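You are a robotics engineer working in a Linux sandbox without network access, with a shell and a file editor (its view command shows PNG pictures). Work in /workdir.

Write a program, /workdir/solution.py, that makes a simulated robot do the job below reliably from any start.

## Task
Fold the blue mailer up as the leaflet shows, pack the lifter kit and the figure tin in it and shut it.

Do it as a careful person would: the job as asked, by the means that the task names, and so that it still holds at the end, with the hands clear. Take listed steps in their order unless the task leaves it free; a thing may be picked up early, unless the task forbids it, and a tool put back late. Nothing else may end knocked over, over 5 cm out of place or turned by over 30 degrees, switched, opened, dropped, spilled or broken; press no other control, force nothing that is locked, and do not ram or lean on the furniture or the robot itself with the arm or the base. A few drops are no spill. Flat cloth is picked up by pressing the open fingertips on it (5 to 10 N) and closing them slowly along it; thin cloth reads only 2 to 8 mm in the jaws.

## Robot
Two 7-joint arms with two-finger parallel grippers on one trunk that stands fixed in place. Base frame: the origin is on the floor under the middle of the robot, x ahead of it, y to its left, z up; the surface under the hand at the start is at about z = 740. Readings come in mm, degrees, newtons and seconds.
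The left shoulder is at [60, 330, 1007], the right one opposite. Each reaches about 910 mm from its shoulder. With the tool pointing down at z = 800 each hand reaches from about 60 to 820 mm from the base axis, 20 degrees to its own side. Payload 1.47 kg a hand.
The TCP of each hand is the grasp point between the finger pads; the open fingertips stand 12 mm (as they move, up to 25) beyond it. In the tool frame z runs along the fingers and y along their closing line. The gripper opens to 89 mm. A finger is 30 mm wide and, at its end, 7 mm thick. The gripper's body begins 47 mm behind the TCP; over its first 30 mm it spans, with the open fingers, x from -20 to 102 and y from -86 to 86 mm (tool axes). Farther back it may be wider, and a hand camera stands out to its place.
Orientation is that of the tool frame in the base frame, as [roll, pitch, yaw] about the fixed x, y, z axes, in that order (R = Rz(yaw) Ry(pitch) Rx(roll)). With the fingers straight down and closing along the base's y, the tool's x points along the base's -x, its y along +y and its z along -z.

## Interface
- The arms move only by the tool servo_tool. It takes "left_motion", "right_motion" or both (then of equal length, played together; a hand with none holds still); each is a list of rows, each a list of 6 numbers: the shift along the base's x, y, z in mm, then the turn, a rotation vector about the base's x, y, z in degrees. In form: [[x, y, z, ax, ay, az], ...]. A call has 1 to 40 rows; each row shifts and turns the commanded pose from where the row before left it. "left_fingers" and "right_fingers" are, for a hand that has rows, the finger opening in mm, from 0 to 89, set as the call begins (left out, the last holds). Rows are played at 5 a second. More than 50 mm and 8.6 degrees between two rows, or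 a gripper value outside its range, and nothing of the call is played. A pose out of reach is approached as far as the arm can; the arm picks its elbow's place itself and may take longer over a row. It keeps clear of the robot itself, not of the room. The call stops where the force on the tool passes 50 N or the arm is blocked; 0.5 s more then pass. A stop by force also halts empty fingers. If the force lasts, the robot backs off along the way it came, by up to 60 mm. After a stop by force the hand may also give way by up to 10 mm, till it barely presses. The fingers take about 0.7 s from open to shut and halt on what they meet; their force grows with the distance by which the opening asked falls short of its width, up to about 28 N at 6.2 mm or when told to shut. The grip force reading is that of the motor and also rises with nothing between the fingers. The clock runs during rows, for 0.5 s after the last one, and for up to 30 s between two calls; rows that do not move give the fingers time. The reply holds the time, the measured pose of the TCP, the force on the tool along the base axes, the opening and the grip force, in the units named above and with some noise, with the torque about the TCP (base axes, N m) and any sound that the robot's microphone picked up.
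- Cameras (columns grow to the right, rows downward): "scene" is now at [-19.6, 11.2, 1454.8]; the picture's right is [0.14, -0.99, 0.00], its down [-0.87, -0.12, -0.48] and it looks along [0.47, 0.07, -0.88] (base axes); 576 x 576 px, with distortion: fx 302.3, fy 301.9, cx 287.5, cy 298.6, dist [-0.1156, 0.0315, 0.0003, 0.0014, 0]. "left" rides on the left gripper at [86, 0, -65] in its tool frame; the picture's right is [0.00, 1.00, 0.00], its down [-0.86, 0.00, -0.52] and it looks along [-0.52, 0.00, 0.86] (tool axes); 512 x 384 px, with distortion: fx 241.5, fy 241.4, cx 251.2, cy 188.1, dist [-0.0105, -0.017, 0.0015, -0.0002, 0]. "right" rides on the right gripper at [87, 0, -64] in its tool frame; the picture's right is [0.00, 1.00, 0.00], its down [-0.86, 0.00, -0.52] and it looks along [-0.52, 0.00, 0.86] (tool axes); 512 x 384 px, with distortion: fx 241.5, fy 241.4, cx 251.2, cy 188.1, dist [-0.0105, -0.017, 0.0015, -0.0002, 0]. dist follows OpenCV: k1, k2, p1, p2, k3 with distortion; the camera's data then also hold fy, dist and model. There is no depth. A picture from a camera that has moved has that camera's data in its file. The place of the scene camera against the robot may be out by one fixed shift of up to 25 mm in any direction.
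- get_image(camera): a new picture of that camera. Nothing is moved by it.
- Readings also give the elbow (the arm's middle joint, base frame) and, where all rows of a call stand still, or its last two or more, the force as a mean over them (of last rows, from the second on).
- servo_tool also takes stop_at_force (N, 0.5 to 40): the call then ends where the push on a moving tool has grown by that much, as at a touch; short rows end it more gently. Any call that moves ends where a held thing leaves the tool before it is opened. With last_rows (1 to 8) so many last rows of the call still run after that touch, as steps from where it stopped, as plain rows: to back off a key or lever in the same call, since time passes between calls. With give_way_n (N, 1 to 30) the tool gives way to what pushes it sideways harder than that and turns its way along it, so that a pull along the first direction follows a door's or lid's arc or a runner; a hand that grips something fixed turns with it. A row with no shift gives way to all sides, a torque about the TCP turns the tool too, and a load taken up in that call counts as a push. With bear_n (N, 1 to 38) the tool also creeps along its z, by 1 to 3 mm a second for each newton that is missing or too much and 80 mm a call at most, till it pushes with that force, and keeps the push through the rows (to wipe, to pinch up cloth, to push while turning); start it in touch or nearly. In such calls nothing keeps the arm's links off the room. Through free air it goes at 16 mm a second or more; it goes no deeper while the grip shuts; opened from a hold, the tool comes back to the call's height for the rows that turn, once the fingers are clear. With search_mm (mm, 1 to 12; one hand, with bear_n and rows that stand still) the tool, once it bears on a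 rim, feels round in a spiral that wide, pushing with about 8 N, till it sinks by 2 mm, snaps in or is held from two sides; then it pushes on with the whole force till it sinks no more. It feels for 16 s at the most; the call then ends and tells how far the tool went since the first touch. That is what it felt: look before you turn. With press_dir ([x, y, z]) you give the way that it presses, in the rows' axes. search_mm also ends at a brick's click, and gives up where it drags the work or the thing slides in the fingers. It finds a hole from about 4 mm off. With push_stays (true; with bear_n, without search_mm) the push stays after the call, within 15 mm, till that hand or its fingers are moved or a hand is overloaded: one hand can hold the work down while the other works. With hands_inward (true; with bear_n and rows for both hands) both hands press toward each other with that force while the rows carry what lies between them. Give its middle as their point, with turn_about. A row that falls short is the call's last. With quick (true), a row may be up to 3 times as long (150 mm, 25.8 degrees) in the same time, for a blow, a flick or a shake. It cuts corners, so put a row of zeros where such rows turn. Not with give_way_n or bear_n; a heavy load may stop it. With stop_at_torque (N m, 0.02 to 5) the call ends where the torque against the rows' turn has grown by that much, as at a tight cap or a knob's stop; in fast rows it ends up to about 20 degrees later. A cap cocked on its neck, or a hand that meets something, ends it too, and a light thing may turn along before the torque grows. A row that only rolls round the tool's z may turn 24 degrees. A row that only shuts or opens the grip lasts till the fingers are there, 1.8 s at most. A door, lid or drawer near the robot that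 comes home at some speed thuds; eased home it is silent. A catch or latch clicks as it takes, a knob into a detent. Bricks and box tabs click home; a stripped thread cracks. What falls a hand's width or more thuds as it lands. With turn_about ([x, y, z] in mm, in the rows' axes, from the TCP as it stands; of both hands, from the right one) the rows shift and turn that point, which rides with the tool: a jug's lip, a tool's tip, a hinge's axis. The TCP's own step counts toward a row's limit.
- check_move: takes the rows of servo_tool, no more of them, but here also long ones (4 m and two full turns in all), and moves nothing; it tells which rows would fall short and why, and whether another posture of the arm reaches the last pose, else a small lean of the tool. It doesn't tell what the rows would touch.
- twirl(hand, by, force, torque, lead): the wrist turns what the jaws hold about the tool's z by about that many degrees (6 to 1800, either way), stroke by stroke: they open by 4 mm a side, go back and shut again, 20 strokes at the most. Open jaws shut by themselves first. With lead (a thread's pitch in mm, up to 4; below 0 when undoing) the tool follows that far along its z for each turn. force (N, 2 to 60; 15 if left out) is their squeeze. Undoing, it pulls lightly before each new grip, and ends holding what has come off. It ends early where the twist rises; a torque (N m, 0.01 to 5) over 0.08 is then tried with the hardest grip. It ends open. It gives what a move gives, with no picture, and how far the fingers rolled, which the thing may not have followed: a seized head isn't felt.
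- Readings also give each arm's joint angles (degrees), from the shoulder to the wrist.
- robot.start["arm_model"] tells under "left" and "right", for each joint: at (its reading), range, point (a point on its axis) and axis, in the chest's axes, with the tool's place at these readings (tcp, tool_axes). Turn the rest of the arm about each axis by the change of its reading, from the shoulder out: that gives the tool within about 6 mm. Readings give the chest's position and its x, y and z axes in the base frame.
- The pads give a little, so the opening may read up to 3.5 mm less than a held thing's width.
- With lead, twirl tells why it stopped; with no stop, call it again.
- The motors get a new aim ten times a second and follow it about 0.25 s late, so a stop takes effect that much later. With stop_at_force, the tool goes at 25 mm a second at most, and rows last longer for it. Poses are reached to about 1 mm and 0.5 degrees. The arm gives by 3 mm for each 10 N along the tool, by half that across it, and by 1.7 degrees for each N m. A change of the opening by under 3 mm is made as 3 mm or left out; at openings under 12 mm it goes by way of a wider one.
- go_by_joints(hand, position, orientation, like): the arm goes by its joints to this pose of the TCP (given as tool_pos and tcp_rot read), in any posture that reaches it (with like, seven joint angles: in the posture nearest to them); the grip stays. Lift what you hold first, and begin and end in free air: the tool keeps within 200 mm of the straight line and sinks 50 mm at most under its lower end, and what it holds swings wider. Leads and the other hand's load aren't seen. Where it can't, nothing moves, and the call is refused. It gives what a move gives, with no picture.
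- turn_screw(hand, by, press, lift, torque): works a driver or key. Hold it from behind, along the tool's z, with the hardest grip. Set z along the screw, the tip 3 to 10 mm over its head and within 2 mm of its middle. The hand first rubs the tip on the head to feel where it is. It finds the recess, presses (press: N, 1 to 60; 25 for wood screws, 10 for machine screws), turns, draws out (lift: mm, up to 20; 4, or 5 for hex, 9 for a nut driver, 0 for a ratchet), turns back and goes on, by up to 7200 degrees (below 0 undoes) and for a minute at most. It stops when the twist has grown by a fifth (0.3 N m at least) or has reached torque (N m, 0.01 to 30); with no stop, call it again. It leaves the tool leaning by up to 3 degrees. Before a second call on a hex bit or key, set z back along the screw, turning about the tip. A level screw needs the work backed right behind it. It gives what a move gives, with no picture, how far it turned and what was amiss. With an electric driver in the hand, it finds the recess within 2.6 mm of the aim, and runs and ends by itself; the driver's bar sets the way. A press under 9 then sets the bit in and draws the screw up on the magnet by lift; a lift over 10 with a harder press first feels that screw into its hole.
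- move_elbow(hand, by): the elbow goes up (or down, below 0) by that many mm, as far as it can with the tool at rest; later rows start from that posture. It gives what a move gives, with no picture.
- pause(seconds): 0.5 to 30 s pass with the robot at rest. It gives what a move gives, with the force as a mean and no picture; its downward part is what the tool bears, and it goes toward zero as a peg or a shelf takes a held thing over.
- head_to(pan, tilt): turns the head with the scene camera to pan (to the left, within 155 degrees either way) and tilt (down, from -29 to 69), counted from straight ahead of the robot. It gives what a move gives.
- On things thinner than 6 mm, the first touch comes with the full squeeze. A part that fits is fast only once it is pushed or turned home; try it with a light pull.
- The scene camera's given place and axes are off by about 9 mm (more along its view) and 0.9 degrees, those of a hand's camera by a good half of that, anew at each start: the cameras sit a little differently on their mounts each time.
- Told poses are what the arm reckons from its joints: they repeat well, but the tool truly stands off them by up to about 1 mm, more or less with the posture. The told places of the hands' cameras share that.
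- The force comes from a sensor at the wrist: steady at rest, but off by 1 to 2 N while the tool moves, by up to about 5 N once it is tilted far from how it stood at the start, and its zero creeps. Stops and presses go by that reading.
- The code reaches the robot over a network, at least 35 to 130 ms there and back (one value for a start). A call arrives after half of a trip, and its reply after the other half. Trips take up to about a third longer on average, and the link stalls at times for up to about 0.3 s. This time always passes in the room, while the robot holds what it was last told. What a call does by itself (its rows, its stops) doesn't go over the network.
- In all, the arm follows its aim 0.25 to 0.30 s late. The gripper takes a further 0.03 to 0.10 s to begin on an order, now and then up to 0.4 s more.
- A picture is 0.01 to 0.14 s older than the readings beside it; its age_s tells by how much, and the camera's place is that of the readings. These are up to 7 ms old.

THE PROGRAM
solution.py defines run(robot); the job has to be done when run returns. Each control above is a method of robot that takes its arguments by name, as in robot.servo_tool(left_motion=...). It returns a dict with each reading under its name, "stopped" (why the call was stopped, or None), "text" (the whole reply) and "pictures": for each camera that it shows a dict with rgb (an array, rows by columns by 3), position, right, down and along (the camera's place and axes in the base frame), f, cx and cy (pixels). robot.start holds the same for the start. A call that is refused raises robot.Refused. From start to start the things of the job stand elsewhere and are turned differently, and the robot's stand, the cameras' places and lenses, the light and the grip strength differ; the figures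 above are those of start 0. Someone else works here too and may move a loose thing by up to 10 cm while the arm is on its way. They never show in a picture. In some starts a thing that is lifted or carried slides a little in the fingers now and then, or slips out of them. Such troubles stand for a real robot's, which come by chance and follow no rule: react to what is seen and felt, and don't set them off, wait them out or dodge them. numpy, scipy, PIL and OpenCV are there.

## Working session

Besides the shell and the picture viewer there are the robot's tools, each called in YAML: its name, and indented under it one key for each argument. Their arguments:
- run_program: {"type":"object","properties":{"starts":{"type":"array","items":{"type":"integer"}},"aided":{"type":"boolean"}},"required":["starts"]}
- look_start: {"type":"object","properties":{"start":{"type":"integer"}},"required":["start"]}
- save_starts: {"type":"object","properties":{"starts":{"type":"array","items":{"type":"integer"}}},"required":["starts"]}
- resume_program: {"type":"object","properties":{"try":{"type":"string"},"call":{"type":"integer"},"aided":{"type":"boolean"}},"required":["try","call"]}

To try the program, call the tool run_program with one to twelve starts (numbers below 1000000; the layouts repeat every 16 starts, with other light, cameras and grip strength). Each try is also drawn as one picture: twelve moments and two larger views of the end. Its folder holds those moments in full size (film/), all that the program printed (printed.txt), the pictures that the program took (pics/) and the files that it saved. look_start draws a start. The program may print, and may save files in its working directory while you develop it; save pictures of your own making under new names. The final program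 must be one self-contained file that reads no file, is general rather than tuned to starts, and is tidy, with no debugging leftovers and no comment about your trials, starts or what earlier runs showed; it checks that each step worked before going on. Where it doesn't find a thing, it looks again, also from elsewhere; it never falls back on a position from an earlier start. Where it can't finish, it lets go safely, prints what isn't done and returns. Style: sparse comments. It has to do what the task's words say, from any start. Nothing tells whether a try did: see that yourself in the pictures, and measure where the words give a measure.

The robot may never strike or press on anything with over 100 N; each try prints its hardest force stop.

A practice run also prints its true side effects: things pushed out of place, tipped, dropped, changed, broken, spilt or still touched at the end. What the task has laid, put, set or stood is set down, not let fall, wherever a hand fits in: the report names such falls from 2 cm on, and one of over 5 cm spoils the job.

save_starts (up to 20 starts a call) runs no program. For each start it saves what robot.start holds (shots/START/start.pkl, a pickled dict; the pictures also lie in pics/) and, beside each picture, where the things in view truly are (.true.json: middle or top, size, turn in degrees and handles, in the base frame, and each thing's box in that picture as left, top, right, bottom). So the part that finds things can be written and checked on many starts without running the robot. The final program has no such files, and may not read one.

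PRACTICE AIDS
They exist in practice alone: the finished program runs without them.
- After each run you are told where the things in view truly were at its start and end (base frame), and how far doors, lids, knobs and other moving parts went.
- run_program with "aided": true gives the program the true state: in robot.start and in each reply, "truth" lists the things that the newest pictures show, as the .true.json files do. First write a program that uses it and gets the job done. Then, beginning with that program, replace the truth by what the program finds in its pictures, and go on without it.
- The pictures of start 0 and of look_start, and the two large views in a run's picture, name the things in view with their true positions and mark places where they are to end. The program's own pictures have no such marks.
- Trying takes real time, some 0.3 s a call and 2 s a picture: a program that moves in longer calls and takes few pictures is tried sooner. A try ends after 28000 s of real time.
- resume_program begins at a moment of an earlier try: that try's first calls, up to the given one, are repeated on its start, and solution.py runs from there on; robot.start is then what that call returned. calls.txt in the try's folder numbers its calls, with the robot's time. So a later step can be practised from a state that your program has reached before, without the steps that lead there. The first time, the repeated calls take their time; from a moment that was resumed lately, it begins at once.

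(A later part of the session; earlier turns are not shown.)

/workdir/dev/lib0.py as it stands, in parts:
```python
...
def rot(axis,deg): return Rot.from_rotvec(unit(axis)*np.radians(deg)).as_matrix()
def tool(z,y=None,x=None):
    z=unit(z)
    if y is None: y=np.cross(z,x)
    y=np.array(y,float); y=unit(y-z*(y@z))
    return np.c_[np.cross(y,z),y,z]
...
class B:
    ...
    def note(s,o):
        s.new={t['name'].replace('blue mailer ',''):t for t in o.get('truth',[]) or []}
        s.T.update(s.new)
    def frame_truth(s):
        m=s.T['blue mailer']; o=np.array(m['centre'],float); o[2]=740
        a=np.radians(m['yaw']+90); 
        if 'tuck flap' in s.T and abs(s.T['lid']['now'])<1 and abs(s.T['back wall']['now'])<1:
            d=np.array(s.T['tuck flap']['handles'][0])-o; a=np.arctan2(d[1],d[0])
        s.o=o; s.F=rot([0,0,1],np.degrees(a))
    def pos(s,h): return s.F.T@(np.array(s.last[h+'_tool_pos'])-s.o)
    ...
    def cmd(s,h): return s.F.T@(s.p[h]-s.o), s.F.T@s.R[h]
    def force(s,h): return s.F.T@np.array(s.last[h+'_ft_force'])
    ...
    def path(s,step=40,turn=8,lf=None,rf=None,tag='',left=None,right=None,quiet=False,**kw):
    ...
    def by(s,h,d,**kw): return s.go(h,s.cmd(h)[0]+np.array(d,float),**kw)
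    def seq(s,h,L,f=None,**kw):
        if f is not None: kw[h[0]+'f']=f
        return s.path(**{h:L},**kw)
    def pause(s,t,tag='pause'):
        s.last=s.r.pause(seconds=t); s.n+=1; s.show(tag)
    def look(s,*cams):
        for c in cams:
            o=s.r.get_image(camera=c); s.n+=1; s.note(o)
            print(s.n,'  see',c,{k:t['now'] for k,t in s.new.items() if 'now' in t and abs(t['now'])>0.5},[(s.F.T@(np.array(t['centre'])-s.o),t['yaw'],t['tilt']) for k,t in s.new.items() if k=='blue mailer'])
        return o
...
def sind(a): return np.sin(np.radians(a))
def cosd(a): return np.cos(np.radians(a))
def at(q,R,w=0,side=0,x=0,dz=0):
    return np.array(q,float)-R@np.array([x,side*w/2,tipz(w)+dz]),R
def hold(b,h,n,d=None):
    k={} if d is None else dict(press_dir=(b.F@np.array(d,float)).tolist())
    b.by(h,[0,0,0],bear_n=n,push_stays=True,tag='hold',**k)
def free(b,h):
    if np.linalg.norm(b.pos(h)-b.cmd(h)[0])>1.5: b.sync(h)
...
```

run_program:
  starts: [9]
  aided: true

```text
start 9: the program ran to its end; ended at 42 s after 20 calls; force stops 0; side effects: swap box back is still touched; picture: runs/018_start9/film.png
truly, at the start (base frame, mm): blue mailer middle [391.0, 98.0, 741.0], turned -96.0 degrees; lifter kit middle [457.0, -238.0, 759.0], turned 113.0 degrees; blue mailer inside top [395.0, 98.0, 743.0], turned -96.0 degrees; figure tin middle [551.0, -204.0, 758.0], turned 106.0 degrees; swap goods board middle [504.0, -221.0, 745.0], turned 110.0 degrees; blue mailer right inner wall middle [372.0, -90.0, 741.0], turned to -0.0 degrees (shut 90.0, open 0.0); blue mailer back wall middle [473.0, 90.0, 741.0], turned to -0.0 degrees (shut 90.0, open 0.0); blue mailer left back ear middle [483.0, 197.0, 741.0], turned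 to 0.0 degrees (shut 90.0, open 0.0); blue mailer left outer wall middle [403.0, 218.0, 741.0], turned to -0.0 degrees (shut 90.0, open 0.0); blue mailer right wall top middle [375.0, -56.0, 741.0], turned to -0.0 degrees (shut 90.0, open 0.0); blue mailer right back ear middle [461.0, -17.0, 741.0], turned to 0.0 degrees (shut 90.0, open 0.0); blue mailer left wall top middle [406.0, 252.0, 741.0], turned to -0.0 degrees (shut 90.0, open 0.0); blue mailer right lid wing middle [544.0, -18.0, 741.0], turned to 0.0 degrees (shut 90.0, open 0.0); blue mailer lid middle [554.0, 82.0, 741.0], turned to -0.0 degrees (shut 90.0, open 0.0); blue mailer left lid wing middle [564.0, 181.0, 741.0], turned to 0.0 degrees (shut 90.0, open 0.0); blue mailer right outer wall middle [379.0, -21.0, 741.0], turned to -0.0 degrees (shut 90.0, open 0.0)
truly, at the end (base frame, mm): blue mailer middle [394.0, 100.0, 742.0], turned -96.0 degrees; lifter kit middle [457.0, -238.0, 759.0], turned 113.0 degrees; blue mailer inside top [398.0, 100.0, 743.0], turned -96.0 degrees; figure tin middle [551.0, -204.0, 758.0], turned 106.0 degrees; blue mailer back wall middle [477.0, 92.0, 741.0], turned to 0.2 degrees (shut 90.0, open 0.0); blue mailer right back ear middle [464.0, -15.0, 742.0], turned to 0.2 degrees (shut 90.0, open 0.0); blue mailer lid middle [558.0, 84.0, 741.0], turned to 0.0 degrees (shut 90.0, open 0.0); blue mailer right lid wing middle [547.0, -16.0, 742.0], turned to 0.1 degrees (shut 90.0, open 0.0); blue mailer right outer wall middle [382.0, -19.0, 742.0], turned to 0.1 degrees (shut 90.0, open 0.0); blue mailer front wall middle [312.0, 109.0, 742.0], turned to 0.2 degrees (shut 90.0, open 0.0); blue mailer right front ear middle [302.0, 2.0, 742.0], turned to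 -0.0 degrees (shut 90.0, open 0.0); blue mailer right wall top middle [378.0, -54.0, 742.0], turned to -0.0 degrees (shut 90.0, open 0.0); blue mailer left back ear middle [486.0, 199.0, 742.0], turned to 0.0 degrees (shut 90.0, open 0.0); blue mailer right inner wall middle [375.0, -87.0, 742.0], turned to -0.0 degrees (shut 90.0, open 0.0); blue mailer left lid wing middle [568.0, 183.0, 742.0], turned to 0.0 degrees (shut 90.0, open 0.0); blue mailer tuck flap middle [635.0, 76.0, 742.0], turned to -0.0 degrees (shut 90.0, open 0.0)
truly, parts that move: blue mailer right inner wall turns from 90 (shut) to 0 (open) degrees: -0 at the start, -0 to -0 on the way, -0 at the end; blue mailer back wall turns from 90 (shut) to 0 (open) degrees: -0 at the start, -0 to 0.2 on the way, 0.2 at the end; blue mailer left back ear turns from 90 (shut) to 0 (open) degrees: 0 at the start, 0 to 0 on the way, 0 at the end; blue mailer left outer wall turns from 90 (shut) to 0 (open) degrees: -0 at the start, -0 to -0 on the way, -0 at the end; blue mailer right wall top turns from 90 (shut) to 0 (open) degrees: -0 at the start, -0 to -0 on the way, -0 at the end; blue mailer right back ear turns from 90 (shut) to 0 (open) degrees: 0 at the start, 0 to 0.2 on the way, 0.2 at the end; blue mailer left wall top turns from 90 (shut) to 0 (open) degrees: -0 at the start, -0 to -0 on the way, -0 at the end; blue mailer right lid wing turns from 90 (shut) to 0 (open) degrees: 0 at the start, 0 to 0.1 on the way, 0.1 at the end
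4 hold r [ 80.7 -42.3  26.2] e[0. 0. 0.] F[-2.8 -2.9  8.9] w0.0 
10 engaged l [-120.3  -35.5   24.4] e[-0.9 -0.5  0.5] F[-3.6  0.   3.9] w0.0 
11 lift l [-70.3 -35.  113.3] e[0. 0. 0.] F[-0.   0.2 -0.1] w0.0 
12   see left {} [(array([2.8, 2.3, 2. ]), -96.0, 0)]
13   see right {} [(array([2.8, 2.3, 2. ]), -96.0, 0)]
14  l [-95.4 -35.4 113. ] e[-0.1 -0.3 -0.3] F[-0.1 -0.3 -0.2] w0.0 
15   see left {} [(array([2.8, 2.3, 2. ]), -96.0, 0)]
16   see right {} [(array([2.8, 2.3, 2. ]), -96.0, 0)]
17   see scene {} [(array([2.8, 2.3, 2. ]), -96.0, 0)]
18 pause l [-95.4 -35.4 113.8] e[-0.1 -0.3  0.5] F[-0.1 -0.2 -0.1] w0.0 | r [ 83.1 -40.5  25.9] e[ 2.4  1.8 -0.3] F[-3.6 -3.8 23. ] w0.0 
19   see left {} [(array([2.8, 2.3, 2. ]), -96.0, 0)]
20   see right {} [(array([2.8, 2.3, 2. ]), -96.0, 0)]
```

```bash
cd /workdir; cat > dev/e4.py <<'E'
def reframe(b):
    m=b.T['blue mailer']; b.o=np.r_[np.array(m['centre'][:2],float),740]
def run(robot):
    b=B(robot); b.frame_truth()
    Rr=rot(U,20)@tool(D,x=-U)
    Rl=tool(D,x=-V)
    b.path(left=[([-150,0,120],Rl)],right=[([80,-85,150],Rr)],lf=0,rf=0,quiet=True)
    for k,(N,tilt,dz) in enumerate([(10,2,0),(10,2,0),(7,2,0),(14,2,0),(10,0,0),(10,2,0.5)]):
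        print('--- trial',N,tilt,dz)
        b.path(right=[at([85,-35,20],Rr),at([85,-35,8],Rr)],quiet=True)
        b.by('right',[0,0,-10],stop_at_force=2,step=2,quiet=True)
        hold(b,'right',N,D)
        p,R=at([-125,-35,4],rot(V,-tilt)@Rl)
        b.seq('left',[(p+[0,0,15],R),(p,R)],quiet=True)
        b.by('left',[0,0,-7],stop_at_force=1.5,step=1,tag='table')
        b.by('left',[9,0,dz],step=2,tag='push')
        p0=b.cmd('left')[0]; L=166;H=p0+L*U
        b.seq('left',[(H+(L-1.5*np.sqrt(th))*(-U*cosd(th)+Z*sind(th)),None) for th in (0.25,0.5,1,1.5,2,3,4,5,6,7,8,9,10)],step=8,tag='lift')
        b.look('right'); b.pause(0.5)
        b.by('left',[-25,0,0],step=10,quiet=True); free(b,'left')
        b.by('right',[0,0,20],quiet=True); free(b,'right'); b.look('right'); reframe(b)
E
cat dev/lib0.py dev/e4.py > solution.py
```

```text
(no output)
```

run_program:
  starts: [9]
  aided: true

```text
start 9: the program ran to its end; ended at 87 s after 73 calls; force stops 0; side effects: none; picture: runs/019_start9/film.png
truly, at the start (base frame, mm): blue mailer middle [391.0, 98.0, 741.0], turned -96.0 degrees; lifter kit middle [457.0, -238.0, 759.0], turned 113.0 degrees; blue mailer inside top [395.0, 98.0, 743.0], turned -96.0 degrees; figure tin middle [551.0, -204.0, 758.0], turned 106.0 degrees; swap goods board middle [504.0, -221.0, 745.0], turned 110.0 degrees; blue mailer right inner wall middle [372.0, -90.0, 741.0], turned to -0.0 degrees (shut 90.0, open 0.0); blue mailer back wall middle [473.0, 90.0, 741.0], turned to -0.0 degrees (shut 90.0, open 0.0); blue mailer left back ear middle [483.0, 197.0, 741.0], turned to 0.0 degrees (shut 90.0, open 0.0); blue mailer left outer wall middle [403.0, 218.0, 741.0], turned to -0.0 degrees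 (shut 90.0, open 0.0); blue mailer right wall top middle [375.0, -56.0, 741.0], turned to -0.0 degrees (shut 90.0, open 0.0); blue mailer right back ear middle [461.0, -17.0, 741.0], turned to 0.0 degrees (shut 90.0, open 0.0); blue mailer left wall top middle [406.0, 252.0, 741.0], turned to -0.0 degrees (shut 90.0, open 0.0); blue mailer right lid wing middle [544.0, -18.0, 741.0], turned to 0.0 degrees (shut 90.0, open 0.0); blue mailer lid middle [554.0, 82.0, 741.0], turned to -0.0 degrees (shut 90.0, open 0.0); blue mailer left lid wing middle [564.0, 181.0, 741.0], turned to 0.0 degrees (shut 90.0, open 0.0); blue mailer right outer wall middle [379.0, -21.0, 741.0], turned to -0.0 degrees (shut 90.0, open 0.0)
truly, at the end (base frame, mm): blue mailer middle [403.0, 103.0, 742.0], turned -96.0 degrees; lifter kit middle [457.0, -238.0, 759.0], turned 113.0 degrees; blue mailer inside top [407.0, 103.0, 743.0], turned -96.0 degrees; figure tin middle [551.0, -204.0, 758.0], turned 106.0 degrees; blue mailer back wall middle [486.0, 95.0, 741.0], turned to -0.0 degrees (shut 90.0, open 0.0); blue mailer right back ear middle [474.0, -12.0, 742.0], turned to 0.1 degrees (shut 90.0, open 0.0); blue mailer front wall middle [321.0, 112.0, 742.0], turned to 0.5 degrees (shut 90.0, open 0.0); blue mailer lid middle [567.0, 87.0, 742.0], turned to 0.1 degrees (shut 90.0, open 0.0); blue mailer right front ear middle [311.0, 5.0, 742.0], turned to -0.0 degrees (shut 90.0, open 0.0); blue mailer right lid wing middle [557.0, -13.0, 742.0], turned to 0.0 degrees (shut 90.0, open 0.0); blue mailer right outer wall middle [391.0, -16.0, 742.0], turned to 0.2 degrees (shut 90.0, open 0.0); blue mailer right wall top middle [388.0, -51.0, 742.0], turned to -0.0 degrees (shut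 90.0, open 0.0); blue mailer left back ear middle [495.0, 202.0, 742.0], turned to 0.0 degrees (shut 90.0, open 0.0); blue mailer left front ear middle [333.0, 219.0, 742.0], turned to -0.0 degrees (shut 90.0, open 0.0); blue mailer right inner wall middle [384.0, -84.0, 742.0], turned to -0.0 degrees (shut 90.0, open 0.0); blue mailer left lid wing middle [577.0, 186.0, 742.0], turned to 0.0 degrees (shut 90.0, open 0.0)
truly, parts that move: blue mailer right inner wall turns from 90 (shut) to 0 (open) degrees: -0 at the start, -0 to -0 on the way, -0 at the end; blue mailer back wall turns from 90 (shut) to 0 (open) degrees: -0 at the start, -0 to 7.5 on the way, -0 at the end; blue mailer left back ear turns from 90 (shut) to 0 (open) degrees: 0 at the start, 0 to 0 on the way, 0 at the end; blue mailer left outer wall turns from 90 (shut) to 0 (open) degrees: -0 at the start, -0 to -0 on the way, -0 at the end; blue mailer right wall top turns from 90 (shut) to 0 (open) degrees: -0 at the start, -0 to -0 on the way, -0 at the end; blue mailer right back ear turns from 90 (shut) to 0 (open) degrees: 0 at the start, 0 to 0.1 on the way, 0.1 at the end; blue mailer left wall top turns from 90 (shut) to 0 (open) degrees: -0 at the start, -0 to -0 on the way, -0 at the end; blue mailer right lid wing turns from 90 (shut) to 0 (open) degrees: 0 at the start, 0 to 0 on the way, 0 at the end
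 l [-109.1  -34.5   52.3] e[ 0.6  0.5 -0. ] F[-0.1 -0.1 -0.3] w0.0 | r [ 85.5 -42.8  26.5] e[ 0.3  0.3 -0.3] F[-2.1 -2.4  9.7] w0.0 
25   see right {} [(array([-0.1,  1. ,  2. ]), -96.0, 0)]
--- trial 7 2 0
28 hold r [ 85.5 -42.4  26.7] e[0. 0. 0.] F[-1.1 -1.1  4.1] w0.0 
30 table l [-125.7  -35.1   24.4] e[ 0.1 -0.1  0. ] F[0.  0.  0.2] w0.0 STOP
31 push l [-116.9  -35.5   26.6] e[-0.1 -0.5  2.2] F[-4.1  0.4  6.7] w0.0 
32 lift l [-108.8  -34.6   52.6] e[0.9 0.4 0.2] F[ 0.   0.  -0.1] w0.0 
33   see right {} [(array([1. , 0.1, 2. ]), -96.0, 0)]
34 pause l [-109.1  -34.4   52.3] e[ 0.6  0.6 -0.1] F[-0.1 -0.   0. ] w0.0 | r [ 85.8 -42.2  26.4] e[ 0.3  0.2 -0.3] F[-1.1 -2.1  7.4] w0.0 
37   see right {} [(array([1. , 0.1, 2. ]), -96.0, 0)]
--- trial 14 2 0
40 hold r [ 85.4 -42.4  26.5] e[0. 0. 0.] F[-2.3 -2.2  8.5] w0.0 
42 table l [-125.2  -34.5   24.5] e[0.7 0.5 0. ] F[ 0.  -0.1  0. ] w0.0 STOP
43 push l [-117.1  -34.9   26.5] e[-0.2  0.1  2. ] F[-4.3  0.1  6.6] w0.0 
44 lift l [-108.8  -34.7   52.3] e[ 0.9  0.3 -0.2] F[-0.   0.2 -0.4] w0.0 
45   see right {} [(array([0.9, 1.1, 2. ]), -96.0, 0)]
46 pause l [-109.   -34.4   52. ] e[ 0.7  0.6 -0.5] F[-0.1  0.2 -0.3] w0.0 | r [ 86.  -41.7  25.8] e[ 0.6  0.7 -0.7] F[-3.8 -3.3 14.2] w0.0 
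49   see right {} [(array([0.9, 1.1, 2. ]), -96.0, 0)]
--- trial 10 0 0
52 hold r [ 85.8 -42.9  26.6] e[0. 0. 0.] F[-2.1 -1.3  5.6] w0.0 
54 table l [-123.6  -34.8   24.2] e[1.4 0.2 0. ] F[-0.3  0.2  0.4] w0.0 STOP
55 push l [-116.8  -34.3   24.3] e[-0.8  0.7  0.1] F[-6.   0.4  2.8] w0.0 
56 lift l [-111.7  -33.1   49.9] e[-2.9  1.9 -2.3] F[-8.8  0.7  0.2] w0.0 
57   see right {'back wall': 7.3, 'front wall': 4.2} [(array([5.9, 1.6, 8. ]), -96.0, 7)]
58 pause l [-111.7  -33.1   49.9] e[-2.9  1.9 -2.3] F[-8.9  0.7  0.2] w0.0 | r [ 90.2 -41.8  26.2] e[ 4.4  1.1 -0.4] F[2.8 0.2 9.4] w0.0 
61   see right {} [(array([4.9, 1.5, 2. ]), -96.0, 0)]
--- trial 10 2 0.5
64 hold r [ 85.4 -42.6  26.7] e[0. 0. 0.] F[-0.8 -1.2  5.4] w0.0 
66 table l [-125.4  -35.7   24.5] e[ 0.5 -0.7  0. ] F[0.2 0.2 0. ] w0.0 STOP
67 push l [-118.9  -34.9   24.5] e[-2.1  0.1 -0.5] F[-5.  -0.5  2.5] w0.0 
68 lift l [-113.3  -34.6   50.6] e[-3.6  0.4 -2.4] F[-8.2  0.9  0.3] w0.0 
69   see right {'back wall': 7.5, 'front wall': 4.1} [(array([5.8, 2.6, 8. ]), -96.0, 8)]
70 pause l [-113.3  -34.6   50.6] e[-3.6  0.4 -2.4] F[-8.2  0.9  0.2] w0.0 | r [ 88.9 -41.7  26.3] e[ 3.5  0.9 -0.4] F[ 2.7 -0.3 10.1] w0.0 
73   see right {} [(array([3.9, 1.4, 2. ]), -96.0, 0)]
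```

```bash
cd /workdir; cat runs/019*/printed.txt
```

```text
--- trial 10 2 0
4 hold r [ 85.2 -42.8  26.6] e[0. 0. 0.] F[-2.3 -1.5  5.8] w0.0 
6 table l [-125.3  -35.    24.4] e[0.5 0.  0. ] F[-0.1  0.1 -0.1] w0.0 STOP
7 push l [-117.5  -35.3   26.3] e[-0.6 -0.3  1.9] F[-4.5  0.3  7. ] w0.0 
8 lift l [-109.5  -35.4   51.9] e[ 0.2 -0.4 -0.5] F[-0.1 -0.  -0.2] w0.0 
9   see right {} [(array([0.9, 1.1, 2. ]), -96.0, 0)]
10 pause l [-109.5  -35.3   51.8] e[ 0.2 -0.3 -0.6] F[-0.1 -0.1 -0.1] w0.0 | r [ 85.7 -42.5  26.3] e[ 0.5  0.4 -0.3] F[-2.2 -1.4  9.2] w0.0 
13   see right {} [(array([0.9, 1.1, 2. ]), -96.0, 0)]
--- trial 10 2 0
16 hold r [ 85.3 -43.1  26.8] e[0. 0. 0.] F[-1.8 -1.7  5.7] w0.0 
18 table l [-124.9  -35.3   24.3] e[ 1.  -0.3  0. ] F[-0.1 -0.   0.2] w0.0 STOP
19 push l [-117.1  -36.1   26.8] e[-0.2 -1.1  2.5] F[-4.5 -0.3  7.7] w0.0 
20 lift l [-108.8  -34.7   52.6] e[0.9 0.3 0.3] F[-0.1 -0.1 -0.2] w0.0 
21   see right {} [(array([-0.1,  1. ,  2. ]), -96.0, 0)]
22 pause l [-109.1  -34.5   52.3] e[ 0.6  0.5 -0. ] F[-0.1 -0.1 -0.3] w0.0 | r [ 85.5 -42.8  26.5] e[ 0.3  0.3 -0.3] F[-2.1 -2.4  9.7] w0.0 
25   see right {} [(array([-0.1,  1. ,  2. ]), -96.0, 0)]
--- trial 7 2 0
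28 hold r [ 85.5 -42.4  26.7] e[0. 0. 0.] F[-1.1 -1.1  4.1] w0.0 
30 table l [-125.7  -35.1   24.4] e[ 0.1 -0.1  0. ] F[0.  0.  0.2] w0.0 STOP
31 push l [-116.9  -35.5   26.6] e[-0.1 -0.5  2.2] F[-4.1  0.4  6.7] w0.0 
32 lift l [-108.8  -34.6   52.6] e[0.9 0.4 0.2] F[ 0.   0.  -0.1] w0.0 
33   see right {} [(array([1. , 0.1, 2. ]), -96.0, 0)]
34 pause l [-109.1  -34.4   52.3] e[ 0.6  0.6 -0.1] F[-0.1 -0.   0. ] w0.0 | r [ 85.8 -42.2  26.4] e[ 0.3  0.2 -0.3] F[-1.1 -2.1  7.4] w0.0 
37   see right {} [(array([1. , 0.1, 2. ]), -96.0, 0)]
--- trial 14 2 0
40 hold r [ 85.4 -42.4  26.5] e[0. 0. 0.] F[-2.3 -2.2  8.5] w0.0 
42 table l [-125.2  -34.5   24.5] e[0.7 0.5 0. ] F[ 0.  -0.1  0. ] w0.0 STOP
43 push l [-117.1  -34.9   26.5] e[-0.2  0.1  2. ] F[-4.3  0.1  6.6] w0.0 
44 lift l [-108.8  -34.7   52.3] e[ 0.9  0.3 -0.2] F[-0.   0.2 -0.4] w0.0 
45   see right {} [(array([0.9, 1.1, 2. ]), -96.0, 0)]
46 pause l [-109.   -34.4   52. ] e[ 0.7  0.6 -0.5] F[-0.1  0.2 -0.3] w0.0 | r [ 86.  -41.7  25.8] e[ 0.6  0.7 -0.7] F[-3.8 -3.3 14.2] w0.0 
49   see right {} [(array([0.9, 1.1, 2. ]), -96.0, 0)]
--- trial 10 0 0
52 hold r [ 85.8 -42.9  26.6] e[0. 0. 0.] F[-2.1 -1.3  5.6] w0.0 
54 table l [-123.6  -34.8   24.2] e[1.4 0.2 0. ] F[-0.3  0.2  0.4] w0.0 STOP
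55 push l [-116.8  -34.3   24.3] e[-0.8  0.7  0.1] F[-6.   0.4  2.8] w0.0 
56 lift l [-111.7  -33.1   49.9] e[-2.9  1.9 -2.3] F[-8.8  0.7  0.2] w0.0 
57   see right {'back wall': 7.3, 'front wall': 4.2} [(array([5.9, 1.6, 8. ]), -96.0, 7)]
58 pause l [-111.7  -33.1   49.9] e[-2.9  1.9 -2.3] F[-8.9  0.7  0.2] w0.0 | r [ 90.2 -41.8  26.2] e[ 4.4  1.1 -0.4] F[2.8 0.2 9.4] w0.0 
61   see right {} [(array([4.9, 1.5, 2. ]), -96.0, 0)]
--- trial 10 2 0.5
64 hold r [ 85.4 -42.6  26.7] e[0. 0. 0.] F[-0.8 -1.2  5.4] w0.0 
66 table l [-125.4  -35.7   24.5] e[ 0.5 -0.7  0. ] F[0.2 0.2 0. ] w0.0 STOP
67 push l [-118.9  -34.9   24.5] e[-2.1  0.1 -0.5] F[-5.  -0.5  2.5] w0.0 
68 lift l [-113.3  -34.6   50.6] e[-3.6  0.4 -2.4] F[-8.2  0.9  0.3] w0.0 
69   see right {'back wall': 7.5, 'front wall': 4.1} [(array([5.8, 2.6, 8. ]), -96.0, 8)]
70 pause l [-113.3  -34.6   50.6] e[-3.6  0.4 -2.4] F[-8.2  0.9  0.2] w0.0 | r [ 88.9 -41.7  26.3] e[ 3.5  0.9 -0.4] F[ 2.7 -0.3 10.1] w0.0 
73   see right {} [(array([3.9, 1.4, 2. ]), -96.0, 0)]
```

```bash
cd /workdir; cat > dev/e4.py <<'E'
def reframe(b):
    m=b.T['blue mailer']; b.o=np.r_[np.array(m['centre'][:2],float),740]; b.F=rot(Z,m['yaw']+90)
def run(robot):
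    b=B(robot); b.frame_truth(); o0=b.o.copy()
    Rr=rot(U,20)@tool(D,x=-U)
    Rl=tool(D,x=-V)
    b.path(left=[([-150,0,120],Rl)],right=[([80,-85,150],Rr)],lf=0,rf=0,quiet=True)
    VAR=[('tilt2',rot(V,-2)@Rl,0),('tilt0',Rl,0),('over3',rot(V,3)@Rl,0),('yaw10',rot(Z,10)@Rl,0),('side3',rot(U,3)@Rl,0),('narrow',tool(D,x=-U),0),('open',Rl,12)]
    for name,Rp,w in VAR:
      for k in range(4):
        b.path(right=[at([85,-35,20],Rr),at([85,-35,8],Rr)],quiet=True)
        b.by('right',[0,0,-10],stop_at_force=2,step=2,quiet=True)
        b.by('right',[0,0,0],bear_n=10,push_stays=True,press_dir=D,quiet=True)
        ext={'narrow':15,'yaw10':8.5,'open':12}.get(name,6)
        p,R=at([-114.5-ext-4,-35,4],Rp,w)
        b.seq('left',[(p+[0,0,15],R),(p,R)],f=w,quiet=True)
        b.by('left',[0,0,-7],stop_at_force=1.5,step=1,quiet=True); z0=b.pos('left')[2]
        out=[]
        for s in ([3,1,1,1,1,1] if k==0 else [8]):
            b.by('left',[s,0,0],step=2 if k<3 else 0.7,quiet=True); F=b.force('left')
            out.append(f"u{b.pos('left')[0]+ext+114.5:.1f} dz{b.pos('left')[2]-z0:.1f} F{-F[0]:.1f},{F[2]:.1f}")
        print(name,k,'RODE' if b.pos('left')[2]-z0>1 else 'ok  ',' | '.join(out))
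        b.by('left',[-25,0,10],step=10,quiet=True); free(b,'left')
        d=(b.F.T@(o0-b.o))*[1,1,0]
        if np.linalg.norm(d)>5:
            b.by('right',d,step=3,bear_n=10,press_dir=D,quiet=True); print('   drag',d,b.force('right'))
        b.by('right',[0,0,20],quiet=True); free(b,'right'); b.note(robot.get_image(camera='right')); reframe(b)
    print(b.o-o0)
E
cat dev/lib0.py dev/e4.py > solution.py
```

```text
(no output)
```

run_program:
  starts: [9]
  aided: true

```text
start 9: the program ran to its end; ended at 322 s after 307 calls; force stops 0; side effects: none; picture: runs/020_start9/film.png
truly, at the start (base frame, mm): blue mailer middle [391.0, 98.0, 741.0], turned -96.0 degrees; lifter kit middle [457.0, -238.0, 759.0], turned 113.0 degrees; blue mailer inside top [395.0, 98.0, 743.0], turned -96.0 degrees; figure tin middle [551.0, -204.0, 758.0], turned 106.0 degrees; swap goods board middle [504.0, -221.0, 745.0], turned 110.0 degrees; blue mailer right inner wall middle [372.0, -90.0, 741.0], turned to -0.0 degrees (shut 90.0, open 0.0); blue mailer back wall middle [473.0, 90.0, 741.0], turned to -0.0 degrees (shut 90.0, open 0.0); blue mailer left back ear middle [483.0, 197.0, 741.0], turned to 0.0 degrees (shut 90.0, open 0.0); blue mailer left outer wall middle [403.0, 218.0, 741.0], turned to -0.0 degrees (shut 90.0, open 0.0); blue mailer right wall top middle [375.0, -56.0, 741.0], turned to -0.0 degrees (shut 90.0, open 0.0); blue mailer right back ear middle [461.0, -17.0, 741.0], turned to 0.0 degrees (shut 90.0, open 0.0); blue mailer left wall top middle [406.0, 252.0, 741.0], turned to -0.0 degrees (shut 90.0, open 0.0); blue mailer right lid wing middle [544.0, -18.0, 741.0], turned to 0.0 degrees (shut 90.0, open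 0.0); blue mailer lid middle [554.0, 82.0, 741.0], turned to -0.0 degrees (shut 90.0, open 0.0); blue mailer left lid wing middle [564.0, 181.0, 741.0], turned to 0.0 degrees (shut 90.0, open 0.0); blue mailer right outer wall middle [379.0, -21.0, 741.0], turned to -0.0 degrees (shut 90.0, open 0.0)
truly, at the end (base frame, mm): blue mailer middle [396.0, 100.0, 742.0], turned -98.0 degrees; lifter kit middle [457.0, -238.0, 759.0], turned 113.0 degrees; blue mailer inside top [400.0, 100.0, 743.0], turned -98.0 degrees; figure tin middle [551.0, -204.0, 758.0], turned 106.0 degrees; blue mailer back wall middle [478.0, 89.0, 741.0], turned to 0.0 degrees (shut 90.0, open 0.0); blue mailer right back ear middle [462.0, -17.0, 742.0], turned to 0.1 degrees (shut 90.0, open 0.0); blue mailer front wall middle [314.0, 111.0, 742.0], turned to -0.0 degrees (shut 90.0, open 0.0); blue mailer right front ear middle [300.0, 5.0, 742.0], turned to 0.0 degrees (shut 90.0, open 0.0); blue mailer lid middle [559.0, 79.0, 742.0], turned to 0.0 degrees (shut 90.0, open 0.0); blue mailer right lid wing middle [545.0, -20.0, 742.0], turned to 0.0 degrees (shut 90.0, open 0.0); blue mailer right outer wall middle [380.0, -18.0, 742.0], turned to 0.0 degrees (shut 90.0, open 0.0); blue mailer right wall top middle [375.0, -53.0, 742.0], turned to -0.0 degrees (shut 90.0, open 0.0); blue mailer left back ear middle [491.0, 196.0, 742.0], turned to 0.0 degrees (shut 90.0, open 0.0); blue mailer left front ear middle [329.0, 218.0, 742.0], turned to 0.0 degrees (shut 90.0, open 0.0); blue mailer right inner wall middle [371.0, -87.0, 742.0], turned to -0.0 degrees (shut 90.0, open 0.0); blue mailer tuck flap middle [636.0, 68.0, 742.0], turned to -0.0 degrees (shut 90.0, open 0.0)
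truly, parts that move: blue mailer right inner wall turns from 90 (shut) to 0 (open) degrees: -0 at the start, -0 to -0 on the way, -0 at the end; blue mailer back wall turns from 90 (shut) to 0 (open) degrees: -0 at the start, -0 to 0.1 on the way, 0 at the end; blue mailer left back ear turns from 90 (shut) to 0 (open) degrees: 0 at the start, 0 to 0 on the way, 0 at the end; blue mailer left outer wall turns from 90 (shut) to 0 (open) degrees: -0 at the start, -0 to -0 on the way, -0 at the end; blue mailer right wall top turns from 90 (shut) to 0 (open) degrees: -0 at the start, -0 to -0 on the way, -0 at the end; blue mailer right back ear turns from 90 (shut) to 0 (open) degrees: 0 at the start, 0 to 0.1 on the way, 0.1 at the end; blue mailer left wall top turns from 90 (shut) to 0 (open) degrees: -0 at the start, -0 to -0 on the way, -0 at the end; blue mailer right lid wing turns from 90 (shut) to 0 (open) degrees: 0 at the start, 0 to 0 on the way, 0 at the end
tilt2 0 RODE u-1.5 dz0.2 F0.0,-0.1 | u-1.1 dz0.2 F0.5,0.3 | u-0.4 dz0.8 F1.3,1.9 | u0.0 dz1.3 F2.6,4.1 | u1.2 dz1.9 F3.5,6.3 | u2.1 dz2.1 F4.1,6.3
tilt2 1 RODE u2.4 dz1.7 F3.6,5.4
tilt2 2 RODE u2.7 dz2.2 F4.0,6.4
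tilt2 3 RODE u2.8 dz2.1 F4.1,6.4
tilt0 0 ok   u-0.5 dz0.1 F0.3,-0.2 | u0.4 dz0.2 F0.2,-0.3 | u0.9 dz0.2 F2.2,0.1 | u1.9 dz0.0 F2.8,-0.3 | u2.7 dz0.2 F3.9,0.9 | u2.9 dz0.2 F4.8,1.7
tilt0 1 ok   u2.5 dz0.0 F4.7,1.6
   drag [-5.5 -4.6  0. ] [3.1 2.7 9.6]
tilt0 2 ok   u2.1 dz0.1 F4.6,1.7
   drag [-4.7 -3.5  0. ] [3.1 2.3 7.7]
tilt0 3 ok   u2.8 dz0.0 F4.9,1.6
over3 0 ok   u0.7 dz0.0 F0.3,-0.3 | u1.5 dz-0.4 F2.0,-0.1 | u2.6 dz-0.4 F3.3,0.3 | u2.8 dz-0.4 F4.4,1.6 | u3.2 dz-0.1 F5.6,2.2 | u4.0 dz-0.3 F5.8,1.8
   drag [-6.6 -3.7  0. ] [3.7 2.7 8.8]
over3 1 ok   u4.6 dz0.2 F4.7,1.5
   drag [-4.7 -3.5  0. ] [3.2 2.5 7.5]
over3 2 ok   u3.4 dz0.1 F5.4,2.4
   drag [-4.8 -2.5  0. ] [2.9 2.1 8. ]
over3 3 ok   u3.5 dz-0.1 F5.5,2.4
   drag [-4.8 -2.5  0. ] [3.7 2.  8.8]
yaw10 0 ok   u-0.4 dz0.3 F0.3,-0.5 | u0.2 dz0.2 F0.6,0.0 | u0.6 dz0.1 F1.8,0.0 | u1.8 dz0.0 F3.1,0.2 | u2.2 dz0.0 F4.1,0.5 | u3.0 dz0.0 F4.0,0.9
   drag [-4.8 -2.5  0. ] [2.5 1.6 8.8]
yaw10 1 ok   u2.6 dz0.2 F4.5,1.7
   drag [-4.7 -3.5  0. ] [3.  2.7 8.3]
yaw10 2 ok   u2.9 dz0.0 F4.6,1.9
   drag [-4.7 -3.5  0. ] [2.1 1.7 8.4]
yaw10 3 ok   u3.5 dz0.0 F4.7,1.2
   drag [-4.8 -2.5  0. ] [3.7 1.9 8.4]
side3 0 RODE u-0.3 dz0.2 F0.9,-0.3 | u0.3 dz0.1 F1.9,-0.1 | u1.3 dz0.0 F3.3,0.6 | u1.8 dz0.0 F4.2,1.1 | u2.2 dz-0.1 F4.3,1.6 | u5.1 dz1.8 F3.0,4.3
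   drag [-5.8 -2.6  0. ] [3.4 2.1 8.7]
side3 1 ok   u2.6 dz0.1 F5.4,2.5
   drag [-4.8 -2.5  0. ] [3.4 1.6 9.7]
side3 2 ok   u2.8 dz-0.4 F5.7,2.1
   drag [-4.8 -2.5  0. ] [3.  1.9 7.7]
side3 3 RODE u5.2 dz2.3 F4.0,6.4
   drag [-4.7 -2.6  0. ] [3.1 1.3 6.9]
narrow 0 ok   u-0.0 dz-0.1 F0.4,-0.1 | u0.2 dz-0.1 F1.4,-0.2 | u0.6 dz-0.1 F2.2,-0.1 | u1.9 dz0.0 F3.6,0.2 | u2.5 dz0.0 F4.9,0.8 | u2.9 dz0.0 F5.1,0.8
narrow 1 ok   u2.9 dz0.1 F5.2,2.0
   drag [-6.6 -3.8  0. ] [3.9 1.9 9.1]
narrow 2 ok   u3.2 dz-0.1 F5.9,2.2
   drag [-4.6 -3.6  0. ] [2.9 2.4 9.1]
narrow 3 ok   u3.0 dz0.2 F5.1,2.3
   drag [-4.7 -2.6  0. ] [2.6 2.2 7.5]
open 0 RODE u0.2 dz-0.1 F1.5,-0.2 | u0.6 dz-0.1 F2.0,-0.3 | u1.3 dz-0.1 F2.0,-0.4 | u2.8 dz-0.2 F3.0,0.8 | u4.7 dz1.2 F1.8,2.3 | u6.1 dz1.3 F1.6,2.0
open 1 RODE u4.2 dz1.1 F1.6,2.7
   drag [-5.7 -2.7  0. ] [2.6 1.5 7.8]
open 2 ok   u4.0 dz1.0 F1.7,2.5
open 3 RODE u4.5 dz1.5 F1.8,2.4
   drag [-4.7 -2.6  0. ] [2.1 2.  6.5]
[5. 2. 0.]
```

```bash
cd /workdir; cat runs/020*/printed.txt | head -30
```

```text
tilt2 0 RODE u-1.5 dz0.2 F0.0,-0.1 | u-1.1 dz0.2 F0.5,0.3 | u-0.4 dz0.8 F1.3,1.9 | u0.0 dz1.3 F2.6,4.1 | u1.2 dz1.9 F3.5,6.3 | u2.1 dz2.1 F4.1,6.3
tilt2 1 RODE u2.4 dz1.7 F3.6,5.4
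tilt2 2 RODE u2.7 dz2.2 F4.0,6.4
tilt2 3 RODE u2.8 dz2.1 F4.1,6.4
tilt0 0 ok   u-0.5 dz0.1 F0.3,-0.2 | u0.4 dz0.2 F0.2,-0.3 | u0.9 dz0.2 F2.2,0.1 | u1.9 dz0.0 F2.8,-0.3 | u2.7 dz0.2 F3.9,0.9 | u2.9 dz0.2 F4.8,1.7
tilt0 1 ok   u2.5 dz0.0 F4.7,1.6
   drag [-5.5 -4.6  0. ] [3.1 2.7 9.6]
tilt0 2 ok   u2.1 dz0.1 F4.6,1.7
   drag [-4.7 -3.5  0. ] [3.1 2.3 7.7]
tilt0 3 ok   u2.8 dz0.0 F4.9,1.6
over3 0 ok   u0.7 dz0.0 F0.3,-0.3 | u1.5 dz-0.4 F2.0,-0.1 | u2.6 dz-0.4 F3.3,0.3 | u2.8 dz-0.4 F4.4,1.6 | u3.2 dz-0.1 F5.6,2.2 | u4.0 dz-0.3 F5.8,1.8
   drag [-6.6 -3.7  0. ] [3.7 2.7 8.8]
over3 1 ok   u4.6 dz0.2 F4.7,1.5
   drag [-4.7 -3.5  0. ] [3.2 2.5 7.5]
over3 2 ok   u3.4 dz0.1 F5.4,2.4
   drag [-4.8 -2.5  0. ] [2.9 2.1 8. ]
over3 3 ok   u3.5 dz-0.1 F5.5,2.4
   drag [-4.8 -2.5  0. ] [3.7 2.  8.8]
yaw10 0 ok   u-0.4 dz0.3 F0.3,-0.5 | u0.2 dz0.2 F0.6,0.0 | u0.6 dz0.1 F1.8,0.0 | u1.8 dz0.0 F3.1,0.2 | u2.2 dz0.0 F4.1,0.5 | u3.0 dz0.0 F4.0,0.9
   drag [-4.8 -2.5  0. ] [2.5 1.6 8.8]
yaw10 1 ok   u2.6 dz0.2 F4.5,1.7
   drag [-4.7 -3.5  0. ] [3.  2.7 8.3]
yaw10 2 ok   u2.9 dz0.0 F4.6,1.9
   drag [-4.7 -3.5  0. ] [2.1 1.7 8.4]
yaw10 3 ok   u3.5 dz0.0 F4.7,1.2
   drag [-4.8 -2.5  0. ] [3.7 1.9 8.4]
side3 0 RODE u-0.3 dz0.2 F0.9,-0.3 | u0.3 dz0.1 F1.9,-0.1 | u1.3 dz0.0 F3.3,0.6 | u1.8 dz0.0 F4.2,1.1 | u2.2 dz-0.1 F4.3,1.6 | u5.1 dz1.8 F3.0,4.3
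   drag [-5.8 -2.6  0. ] [3.4 2.1 8.7]
side3 1 ok   u2.6 dz0.1 F5.4,2.5
   drag [-4.8 -2.5  0. ] [3.4 1.6 9.7]
```

```bash
cd /workdir; cat >> dev/lib0.py <<'E'
def reframe(b):
    m=b.T['blue mailer']; b.o=np.r_[np.array(m['centre'][:2],float),740]
def press(b,h,q,R,N,w=0,up=25):
    q=np.array(q,float)
    b.seq(h,[at(q+[0,0,up],R,w),at(q+[0,0,9],R,w)],f=w,quiet=True); free(b,h)
    b.by(h,[0,0,-14],stop_at_force=2,step=2,quiet=True)
    b.by(h,[0,0,0],bear_n=N,push_stays=True,press_dir=D,tag='hold')
def pry(b,h,q,R,d,L,A,N,ext=15,ex=1.5,looks=()):
    d=np.array(d,float); R=rot(np.cross(Z,d),3)@R
    p,_=at(np.array(q,float)-d*(ext+6)+[0,0,5],R)
    b.seq(h,[(p+[0,0,15],R),(p,R)],f=0,quiet=True); free(b,h)
    b.by(h,[0,0,-8],stop_at_force=1.5,step=1,quiet=True); z0=b.pos(h)[2]
    b.by(h,d*9,step=2,tag='push')
    for k in range(5):
        if -b.force(h)@d>N: break
        b.by(h,d*2,step=1,tag='push')
    p0=b.cmd(h)[0]; H=p0+L*d; t0=0
    for t1 in list(looks)+[A]:
        T=[t for t in np.r_[0.3,0.7,1.2,np.arange(2,A+.1,1 if L>100 else 2)] if t0<t<=t1]; t0=t1
        b.seq(h,[(H-L*d*cosd(t)+Z*L*sind(t)+d*ex*np.sqrt(t),None) for t in T],step=8,tag='lift'); b.look(h)
    b.by(h,-d*25,step=5,quiet=True); free(b,h); b.look(h)
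E
cat > dev/e5.py <<'E'
def run(robot):
    b=B(robot); b.frame_truth()
    Rd=tool(D,x=-U); Ra=tool(D,x=U)
    b.path(left=[([60,60,150],tool(D,x=-V)),([85,-30,100],Ra)],right=[([-150,-60,150],Rd),([-150,-30,100],Rd)],lf=0,rf=0,quiet=True)
    press(b,'left',[90,-30,0],Ra,12)
    pry(b,'right',[-114.5,-30,0],Rd,U,166,33,5,looks=(20,))
    b.by('left',[0,0,40],quiet=True); free(b,'left'); b.look('left'); reframe(b)
    press(b,'left',[10,-30,0],Ra,20)
    b.look('right'); reframe(b)
    pry(b,'right',[-114.5,-30,0],Rd,U,63,46,10,looks=(20,30,38))
    b.pause(10); b.look('right','scene')
E
cat dev/lib0.py dev/e5.py > solution.py
```

```text
(no output)
```

run_program:
  starts: [9]
  aided: true

```text
start 9: the program ran to its end; ended at 60 s after 42 calls; force stops 0; side effects: swap box is still touched; picture: runs/021_start9/film.png
truly, at the start (base frame, mm): blue mailer middle [391.0, 98.0, 741.0], turned -96.0 degrees; lifter kit middle [457.0, -238.0, 759.0], turned 113.0 degrees; blue mailer inside top [395.0, 98.0, 743.0], turned -96.0 degrees; figure tin middle [551.0, -204.0, 758.0], turned 106.0 degrees; swap goods board middle [504.0, -221.0, 745.0], turned 110.0 degrees; blue mailer right inner wall middle [372.0, -90.0, 741.0], turned to -0.0 degrees (shut 90.0, open 0.0); blue mailer back wall middle [473.0, 90.0, 741.0], turned to -0.0 degrees (shut 90.0, open 0.0); blue mailer left back ear middle [483.0, 197.0, 741.0], turned to 0.0 degrees (shut 90.0, open 0.0); blue mailer left outer wall middle [403.0, 218.0, 741.0], turned to -0.0 degrees (shut 90.0, open 0.0); blue mailer right wall top middle [375.0, -56.0, 741.0], turned to -0.0 degrees (shut 90.0, open 0.0); blue mailer right back ear middle [461.0, -17.0, 741.0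], turned to 0.0 degrees (shut 90.0, open 0.0); blue mailer left wall top middle [406.0, 252.0, 741.0], turned to -0.0 degrees (shut 90.0, open 0.0); blue mailer right lid wing middle [544.0, -18.0, 741.0], turned to 0.0 degrees (shut 90.0, open 0.0); blue mailer lid middle [554.0, 82.0, 741.0], turned to -0.0 degrees (shut 90.0, open 0.0); blue mailer left lid wing middle [564.0, 181.0, 741.0], turned to 0.0 degrees (shut 90.0, open 0.0); blue mailer right outer wall middle [379.0, -21.0, 741.0], turned to -0.0 degrees (shut 90.0, open 0.0)
truly, at the end (base frame, mm): blue mailer middle [403.0, 95.0, 741.0], turned -96.0 degrees; blue mailer inside top [407.0, 94.0, 743.0], turned -96.0 degrees; blue mailer front wall middle [320.0, 104.0, 742.0], turned to 0.0 degrees (shut 90.0, open 0.0); blue mailer back wall middle [485.0, 85.0, 743.0], turned to 2.9 degrees (shut 90.0, open 0.0); blue mailer right outer wall middle [389.0, -24.0, 742.0], turned to 0.1 degrees (shut 90.0, open 0.0); blue mailer right front ear middle [310.0, -3.0, 742.0], turned to 0.0 degrees (shut 90.0, open 0.0); blue mailer right back ear middle [472.0, -21.0, 743.0], turned to 0.0 degrees (shut 90.0, open 0.0); blue mailer right wall top middle [385.0, -59.0, 742.0], turned to -0.0 degrees (shut 90.0, open 0.0); blue mailer left outer wall middle [416.0, 214.0, 742.0], turned to 0.0 degrees (shut 90.0, open 0.0); blue mailer left front ear middle [334.0, 211.0, 742.0], turned to 0.0 degrees (shut 90.0, open 0.0); blue mailer left back ear middle [496.0, 193.0, 743.0], turned to 0.0 degrees (shut 90.0, open 0.0); blue mailer lid middle [566.0, 76.0, 747.0], turned to 0.2 degrees (shut 90.0, open 0.0); blue mailer right inner wall middle [381.0, -93.0, 742.0], turned to -0.0 degrees (shut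 90.0, open 0.0); blue mailer right lid wing middle [555.0, -23.0, 747.0], turned to 0.0 degrees (shut 90.0, open 0.0); blue mailer left wall top middle [420.0, 249.0, 742.0], turned to -0.0 degrees (shut 90.0, open 0.0); blue mailer left lid wing middle [577.0, 176.0, 747.0], turned to 0.0 degrees (shut 90.0, open 0.0)
truly, parts that move: blue mailer right inner wall turns from 90 (shut) to 0 (open) degrees: -0 at the start, -0 to -0 on the way, -0 at the end; blue mailer back wall turns from 90 (shut) to 0 (open) degrees: -0 at the start, -0 to 19.3 on the way, 2.9 at the end; blue mailer left back ear turns from 90 (shut) to 0 (open) degrees: 0 at the start, 0 to 0 on the way, 0 at the end; blue mailer left outer wall turns from 90 (shut) to 0 (open) degrees: -0 at the start, -0 to 0.3 on the way, 0 at the end; blue mailer right wall top turns from 90 (shut) to 0 (open) degrees: -0 at the start, -0 to -0 on the way, -0 at the end; blue mailer right back ear turns from 90 (shut) to 0 (open) degrees: 0 at the start, 0 to 0 on the way, 0 at the end; blue mailer left wall top turns from 90 (shut) to 0 (open) degrees: -0 at the start, -0 to -0 on the way, -0 at the end; blue mailer right lid wing turns from 90 (shut) to 0 (open) degrees: 0 at the start, 0 to 0 on the way, 0 at the end
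.   0.4] F[-2.5 -0.7  0.2] w0.0 
8 push r [-124.9  -29.8   25.4] e[-1.6  0.2  0.5] F[-4.2 -0.4  0.5] w0.0 
9 push r [-124.   -30.    25.2] e[-2.8 -0.   0.3] F[-5.3 -0.3  0.3] w0.0 
10 lift r [-110.6  -29.5   81.8] e[-6.1  0.5  0.1] F[-11.2   0.3   2. ] w0.0 
11   see right {'back wall': 16.3, 'front wall': 9.1, 'right outer wall': 1.0} [(array([ 9.2, -1. , 16. ]), -96.0, 16)]
   TEXT ['right hand out of reach, approached as far as the arm can: row 8 (row 8: the arm would meet the other arm; short by 3.0 mm and 0.0 degrees)', "right joints allow a turn about the tool's z of: [60.0, -50.0]"]
12 lift r [-106.9  -28.8   90.3] e[-21.    1.2 -25. ] F[-11.5   0.    2.8] w0.0 
13   see right {'back wall': 19.3, 'front wall': 9.4, 'right outer wall': 1.0} [(array([10.2, -0.9, 19. ]), -96.0, 19)]
15   see right {'back wall': 2.1} [(array([ 7.2, -1.3,  3. ]), -96.0, 2)]
17   see left {'back wall': 2.3} [(array([5. , 0.5, 4. ]), -96.0, 2)]
20 hold l [ 10.8 -29.6  26.7] e[0. 0. 0.] F[-5.3  4.  15.9] w0.0 
21   see right {'back wall': 2.5} [(array([ 0.1, -1. ,  1. ]), -96.0, 0)]
24 push r [-126.9  -29.8   25.2] e[-1.7  0.2  0.2] F[-4.1 -0.3  0.7] w0.0 
25 push r [-126.2  -29.9   24.9] e[-2.9  0.1 -0.1] F[-5.5 -0.8  1.2] w0.0 
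26 push r [-124.6  -30.    25.2] e[-3.4  0.   0.2] F[-7.1 -1.2  1.5] w0.0 
27 push r [-123.6  -29.5   25.2] e[-4.4  0.5  0.2] F[-8.2 -0.1  1.1] w0.0 
28 push r [-122.6  -29.8   25.2] e[-5.3  0.2  0.2] F[-9.2 -0.1  2. ] w0.0 
29 push r [-121.7  -29.9   25.3] e[-6.5  0.1  0.3] F[-9.5  0.   2.2] w0.0 
30 lift r [-121.7  -29.9   25.3] e[-17.    0.1 -21.2] F[-9.3 -0.1  2.2] w0.0 
31   see right {'back wall': 2.9} [(array([ 7.2, -1.3,  1. ]), -96.0, 0)]
32 lift r [-121.6  -29.9   25.3] e[-23.1   0.1 -31.2] F[-9.3 -0.1  2.4] w0.0 
33   see right {'back wall': 2.9} [(array([ 7.2, -1.3,  1. ]), -96.0, 0)]
34 lift r [-121.6  -29.9   25.3] e[-29.    0.1 -38.5] F[-9.3 -0.1  2.3] w0.0 
35   see right {'back wall': 2.9} [(array([ 7.2, -1.3,  1. ]), -96.0, 0)]
36 lift r [-121.6  -30.    25.3] e[-35.8   0.  -45. ] F[-9.2 -0.1  2.3] w0.0 
37   see right {'back wall': 2.9} [(array([ 7.2, -1.3,  1. ]), -96.0, 0)]
39   see right {'back wall': 2.9} [(array([ 7.2, -1.3,  1. ]), -96.0, 0)]
40 pause l [ 15.4 -30.6  26.8] e[ 4.7 -1.9  0.1] F[ 0.6  1.7 19.1] w0.0 | r [-141.1  -30.    25.3] e[0.1 0.1 0. ] F[ 0.  -0.1  0. ] w0.0 
41   see right {'back wall': 2.9} [(array([ 7.2, -1.3,  1. ]), -96.0, 0)]
42   see scene {'back wall': 2.9} [(array([ 7.2, -1.3,  1. ]), -96.0, 0)]
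```

```bash
cd /workdir; grep -E "TEXT|hold" runs/021*/printed.txt | cut -c1-250; ls runs/021*/film runs/021*/pics | head -50
```

```text
4 hold l [ 91.8 -31.3  27.1] e[0. 0. 0.] F[-3.5  1.9  9.1] w0.0 
   TEXT ['right hand out of reach, approached as far as the arm can: row 8 (row 8: the arm would meet the other arm; short by 3.0 mm and 0.0 degrees)', "right joints allow a turn about the tool's z of: [60.0, -50.0]"]
20 hold l [ 10.8 -29.6  26.7] e[0. 0. 0.] F[-5.3  4.  15.9] w0.0 
runs/021_start9/film:
00_0s.png
01_5s.png
02_12s.png
03_20s.png
04_28s.png
05_33s.png
06_33s.png
07_39s.png
08_45s.png
09_60s.png
10_60s.png
11_60s.png

runs/021_start9/pics:
000_left.json
000_left.png
000_right.json
000_right.png
000_scene.json
000_scene.png
014_right.json
014_right.png
016_right.json
016_right.png
018_right.json
018_right.png
020_left.json
020_left.png
025_right.json
025_right.png
037_right.json
037_right.png
040_right.json
040_right.png
042_right.json
042_right.png
044_right.json
044_right.png
046_right.json
046_right.png
049_right.json
049_right.png
050_scene.json
050_scene.png
```

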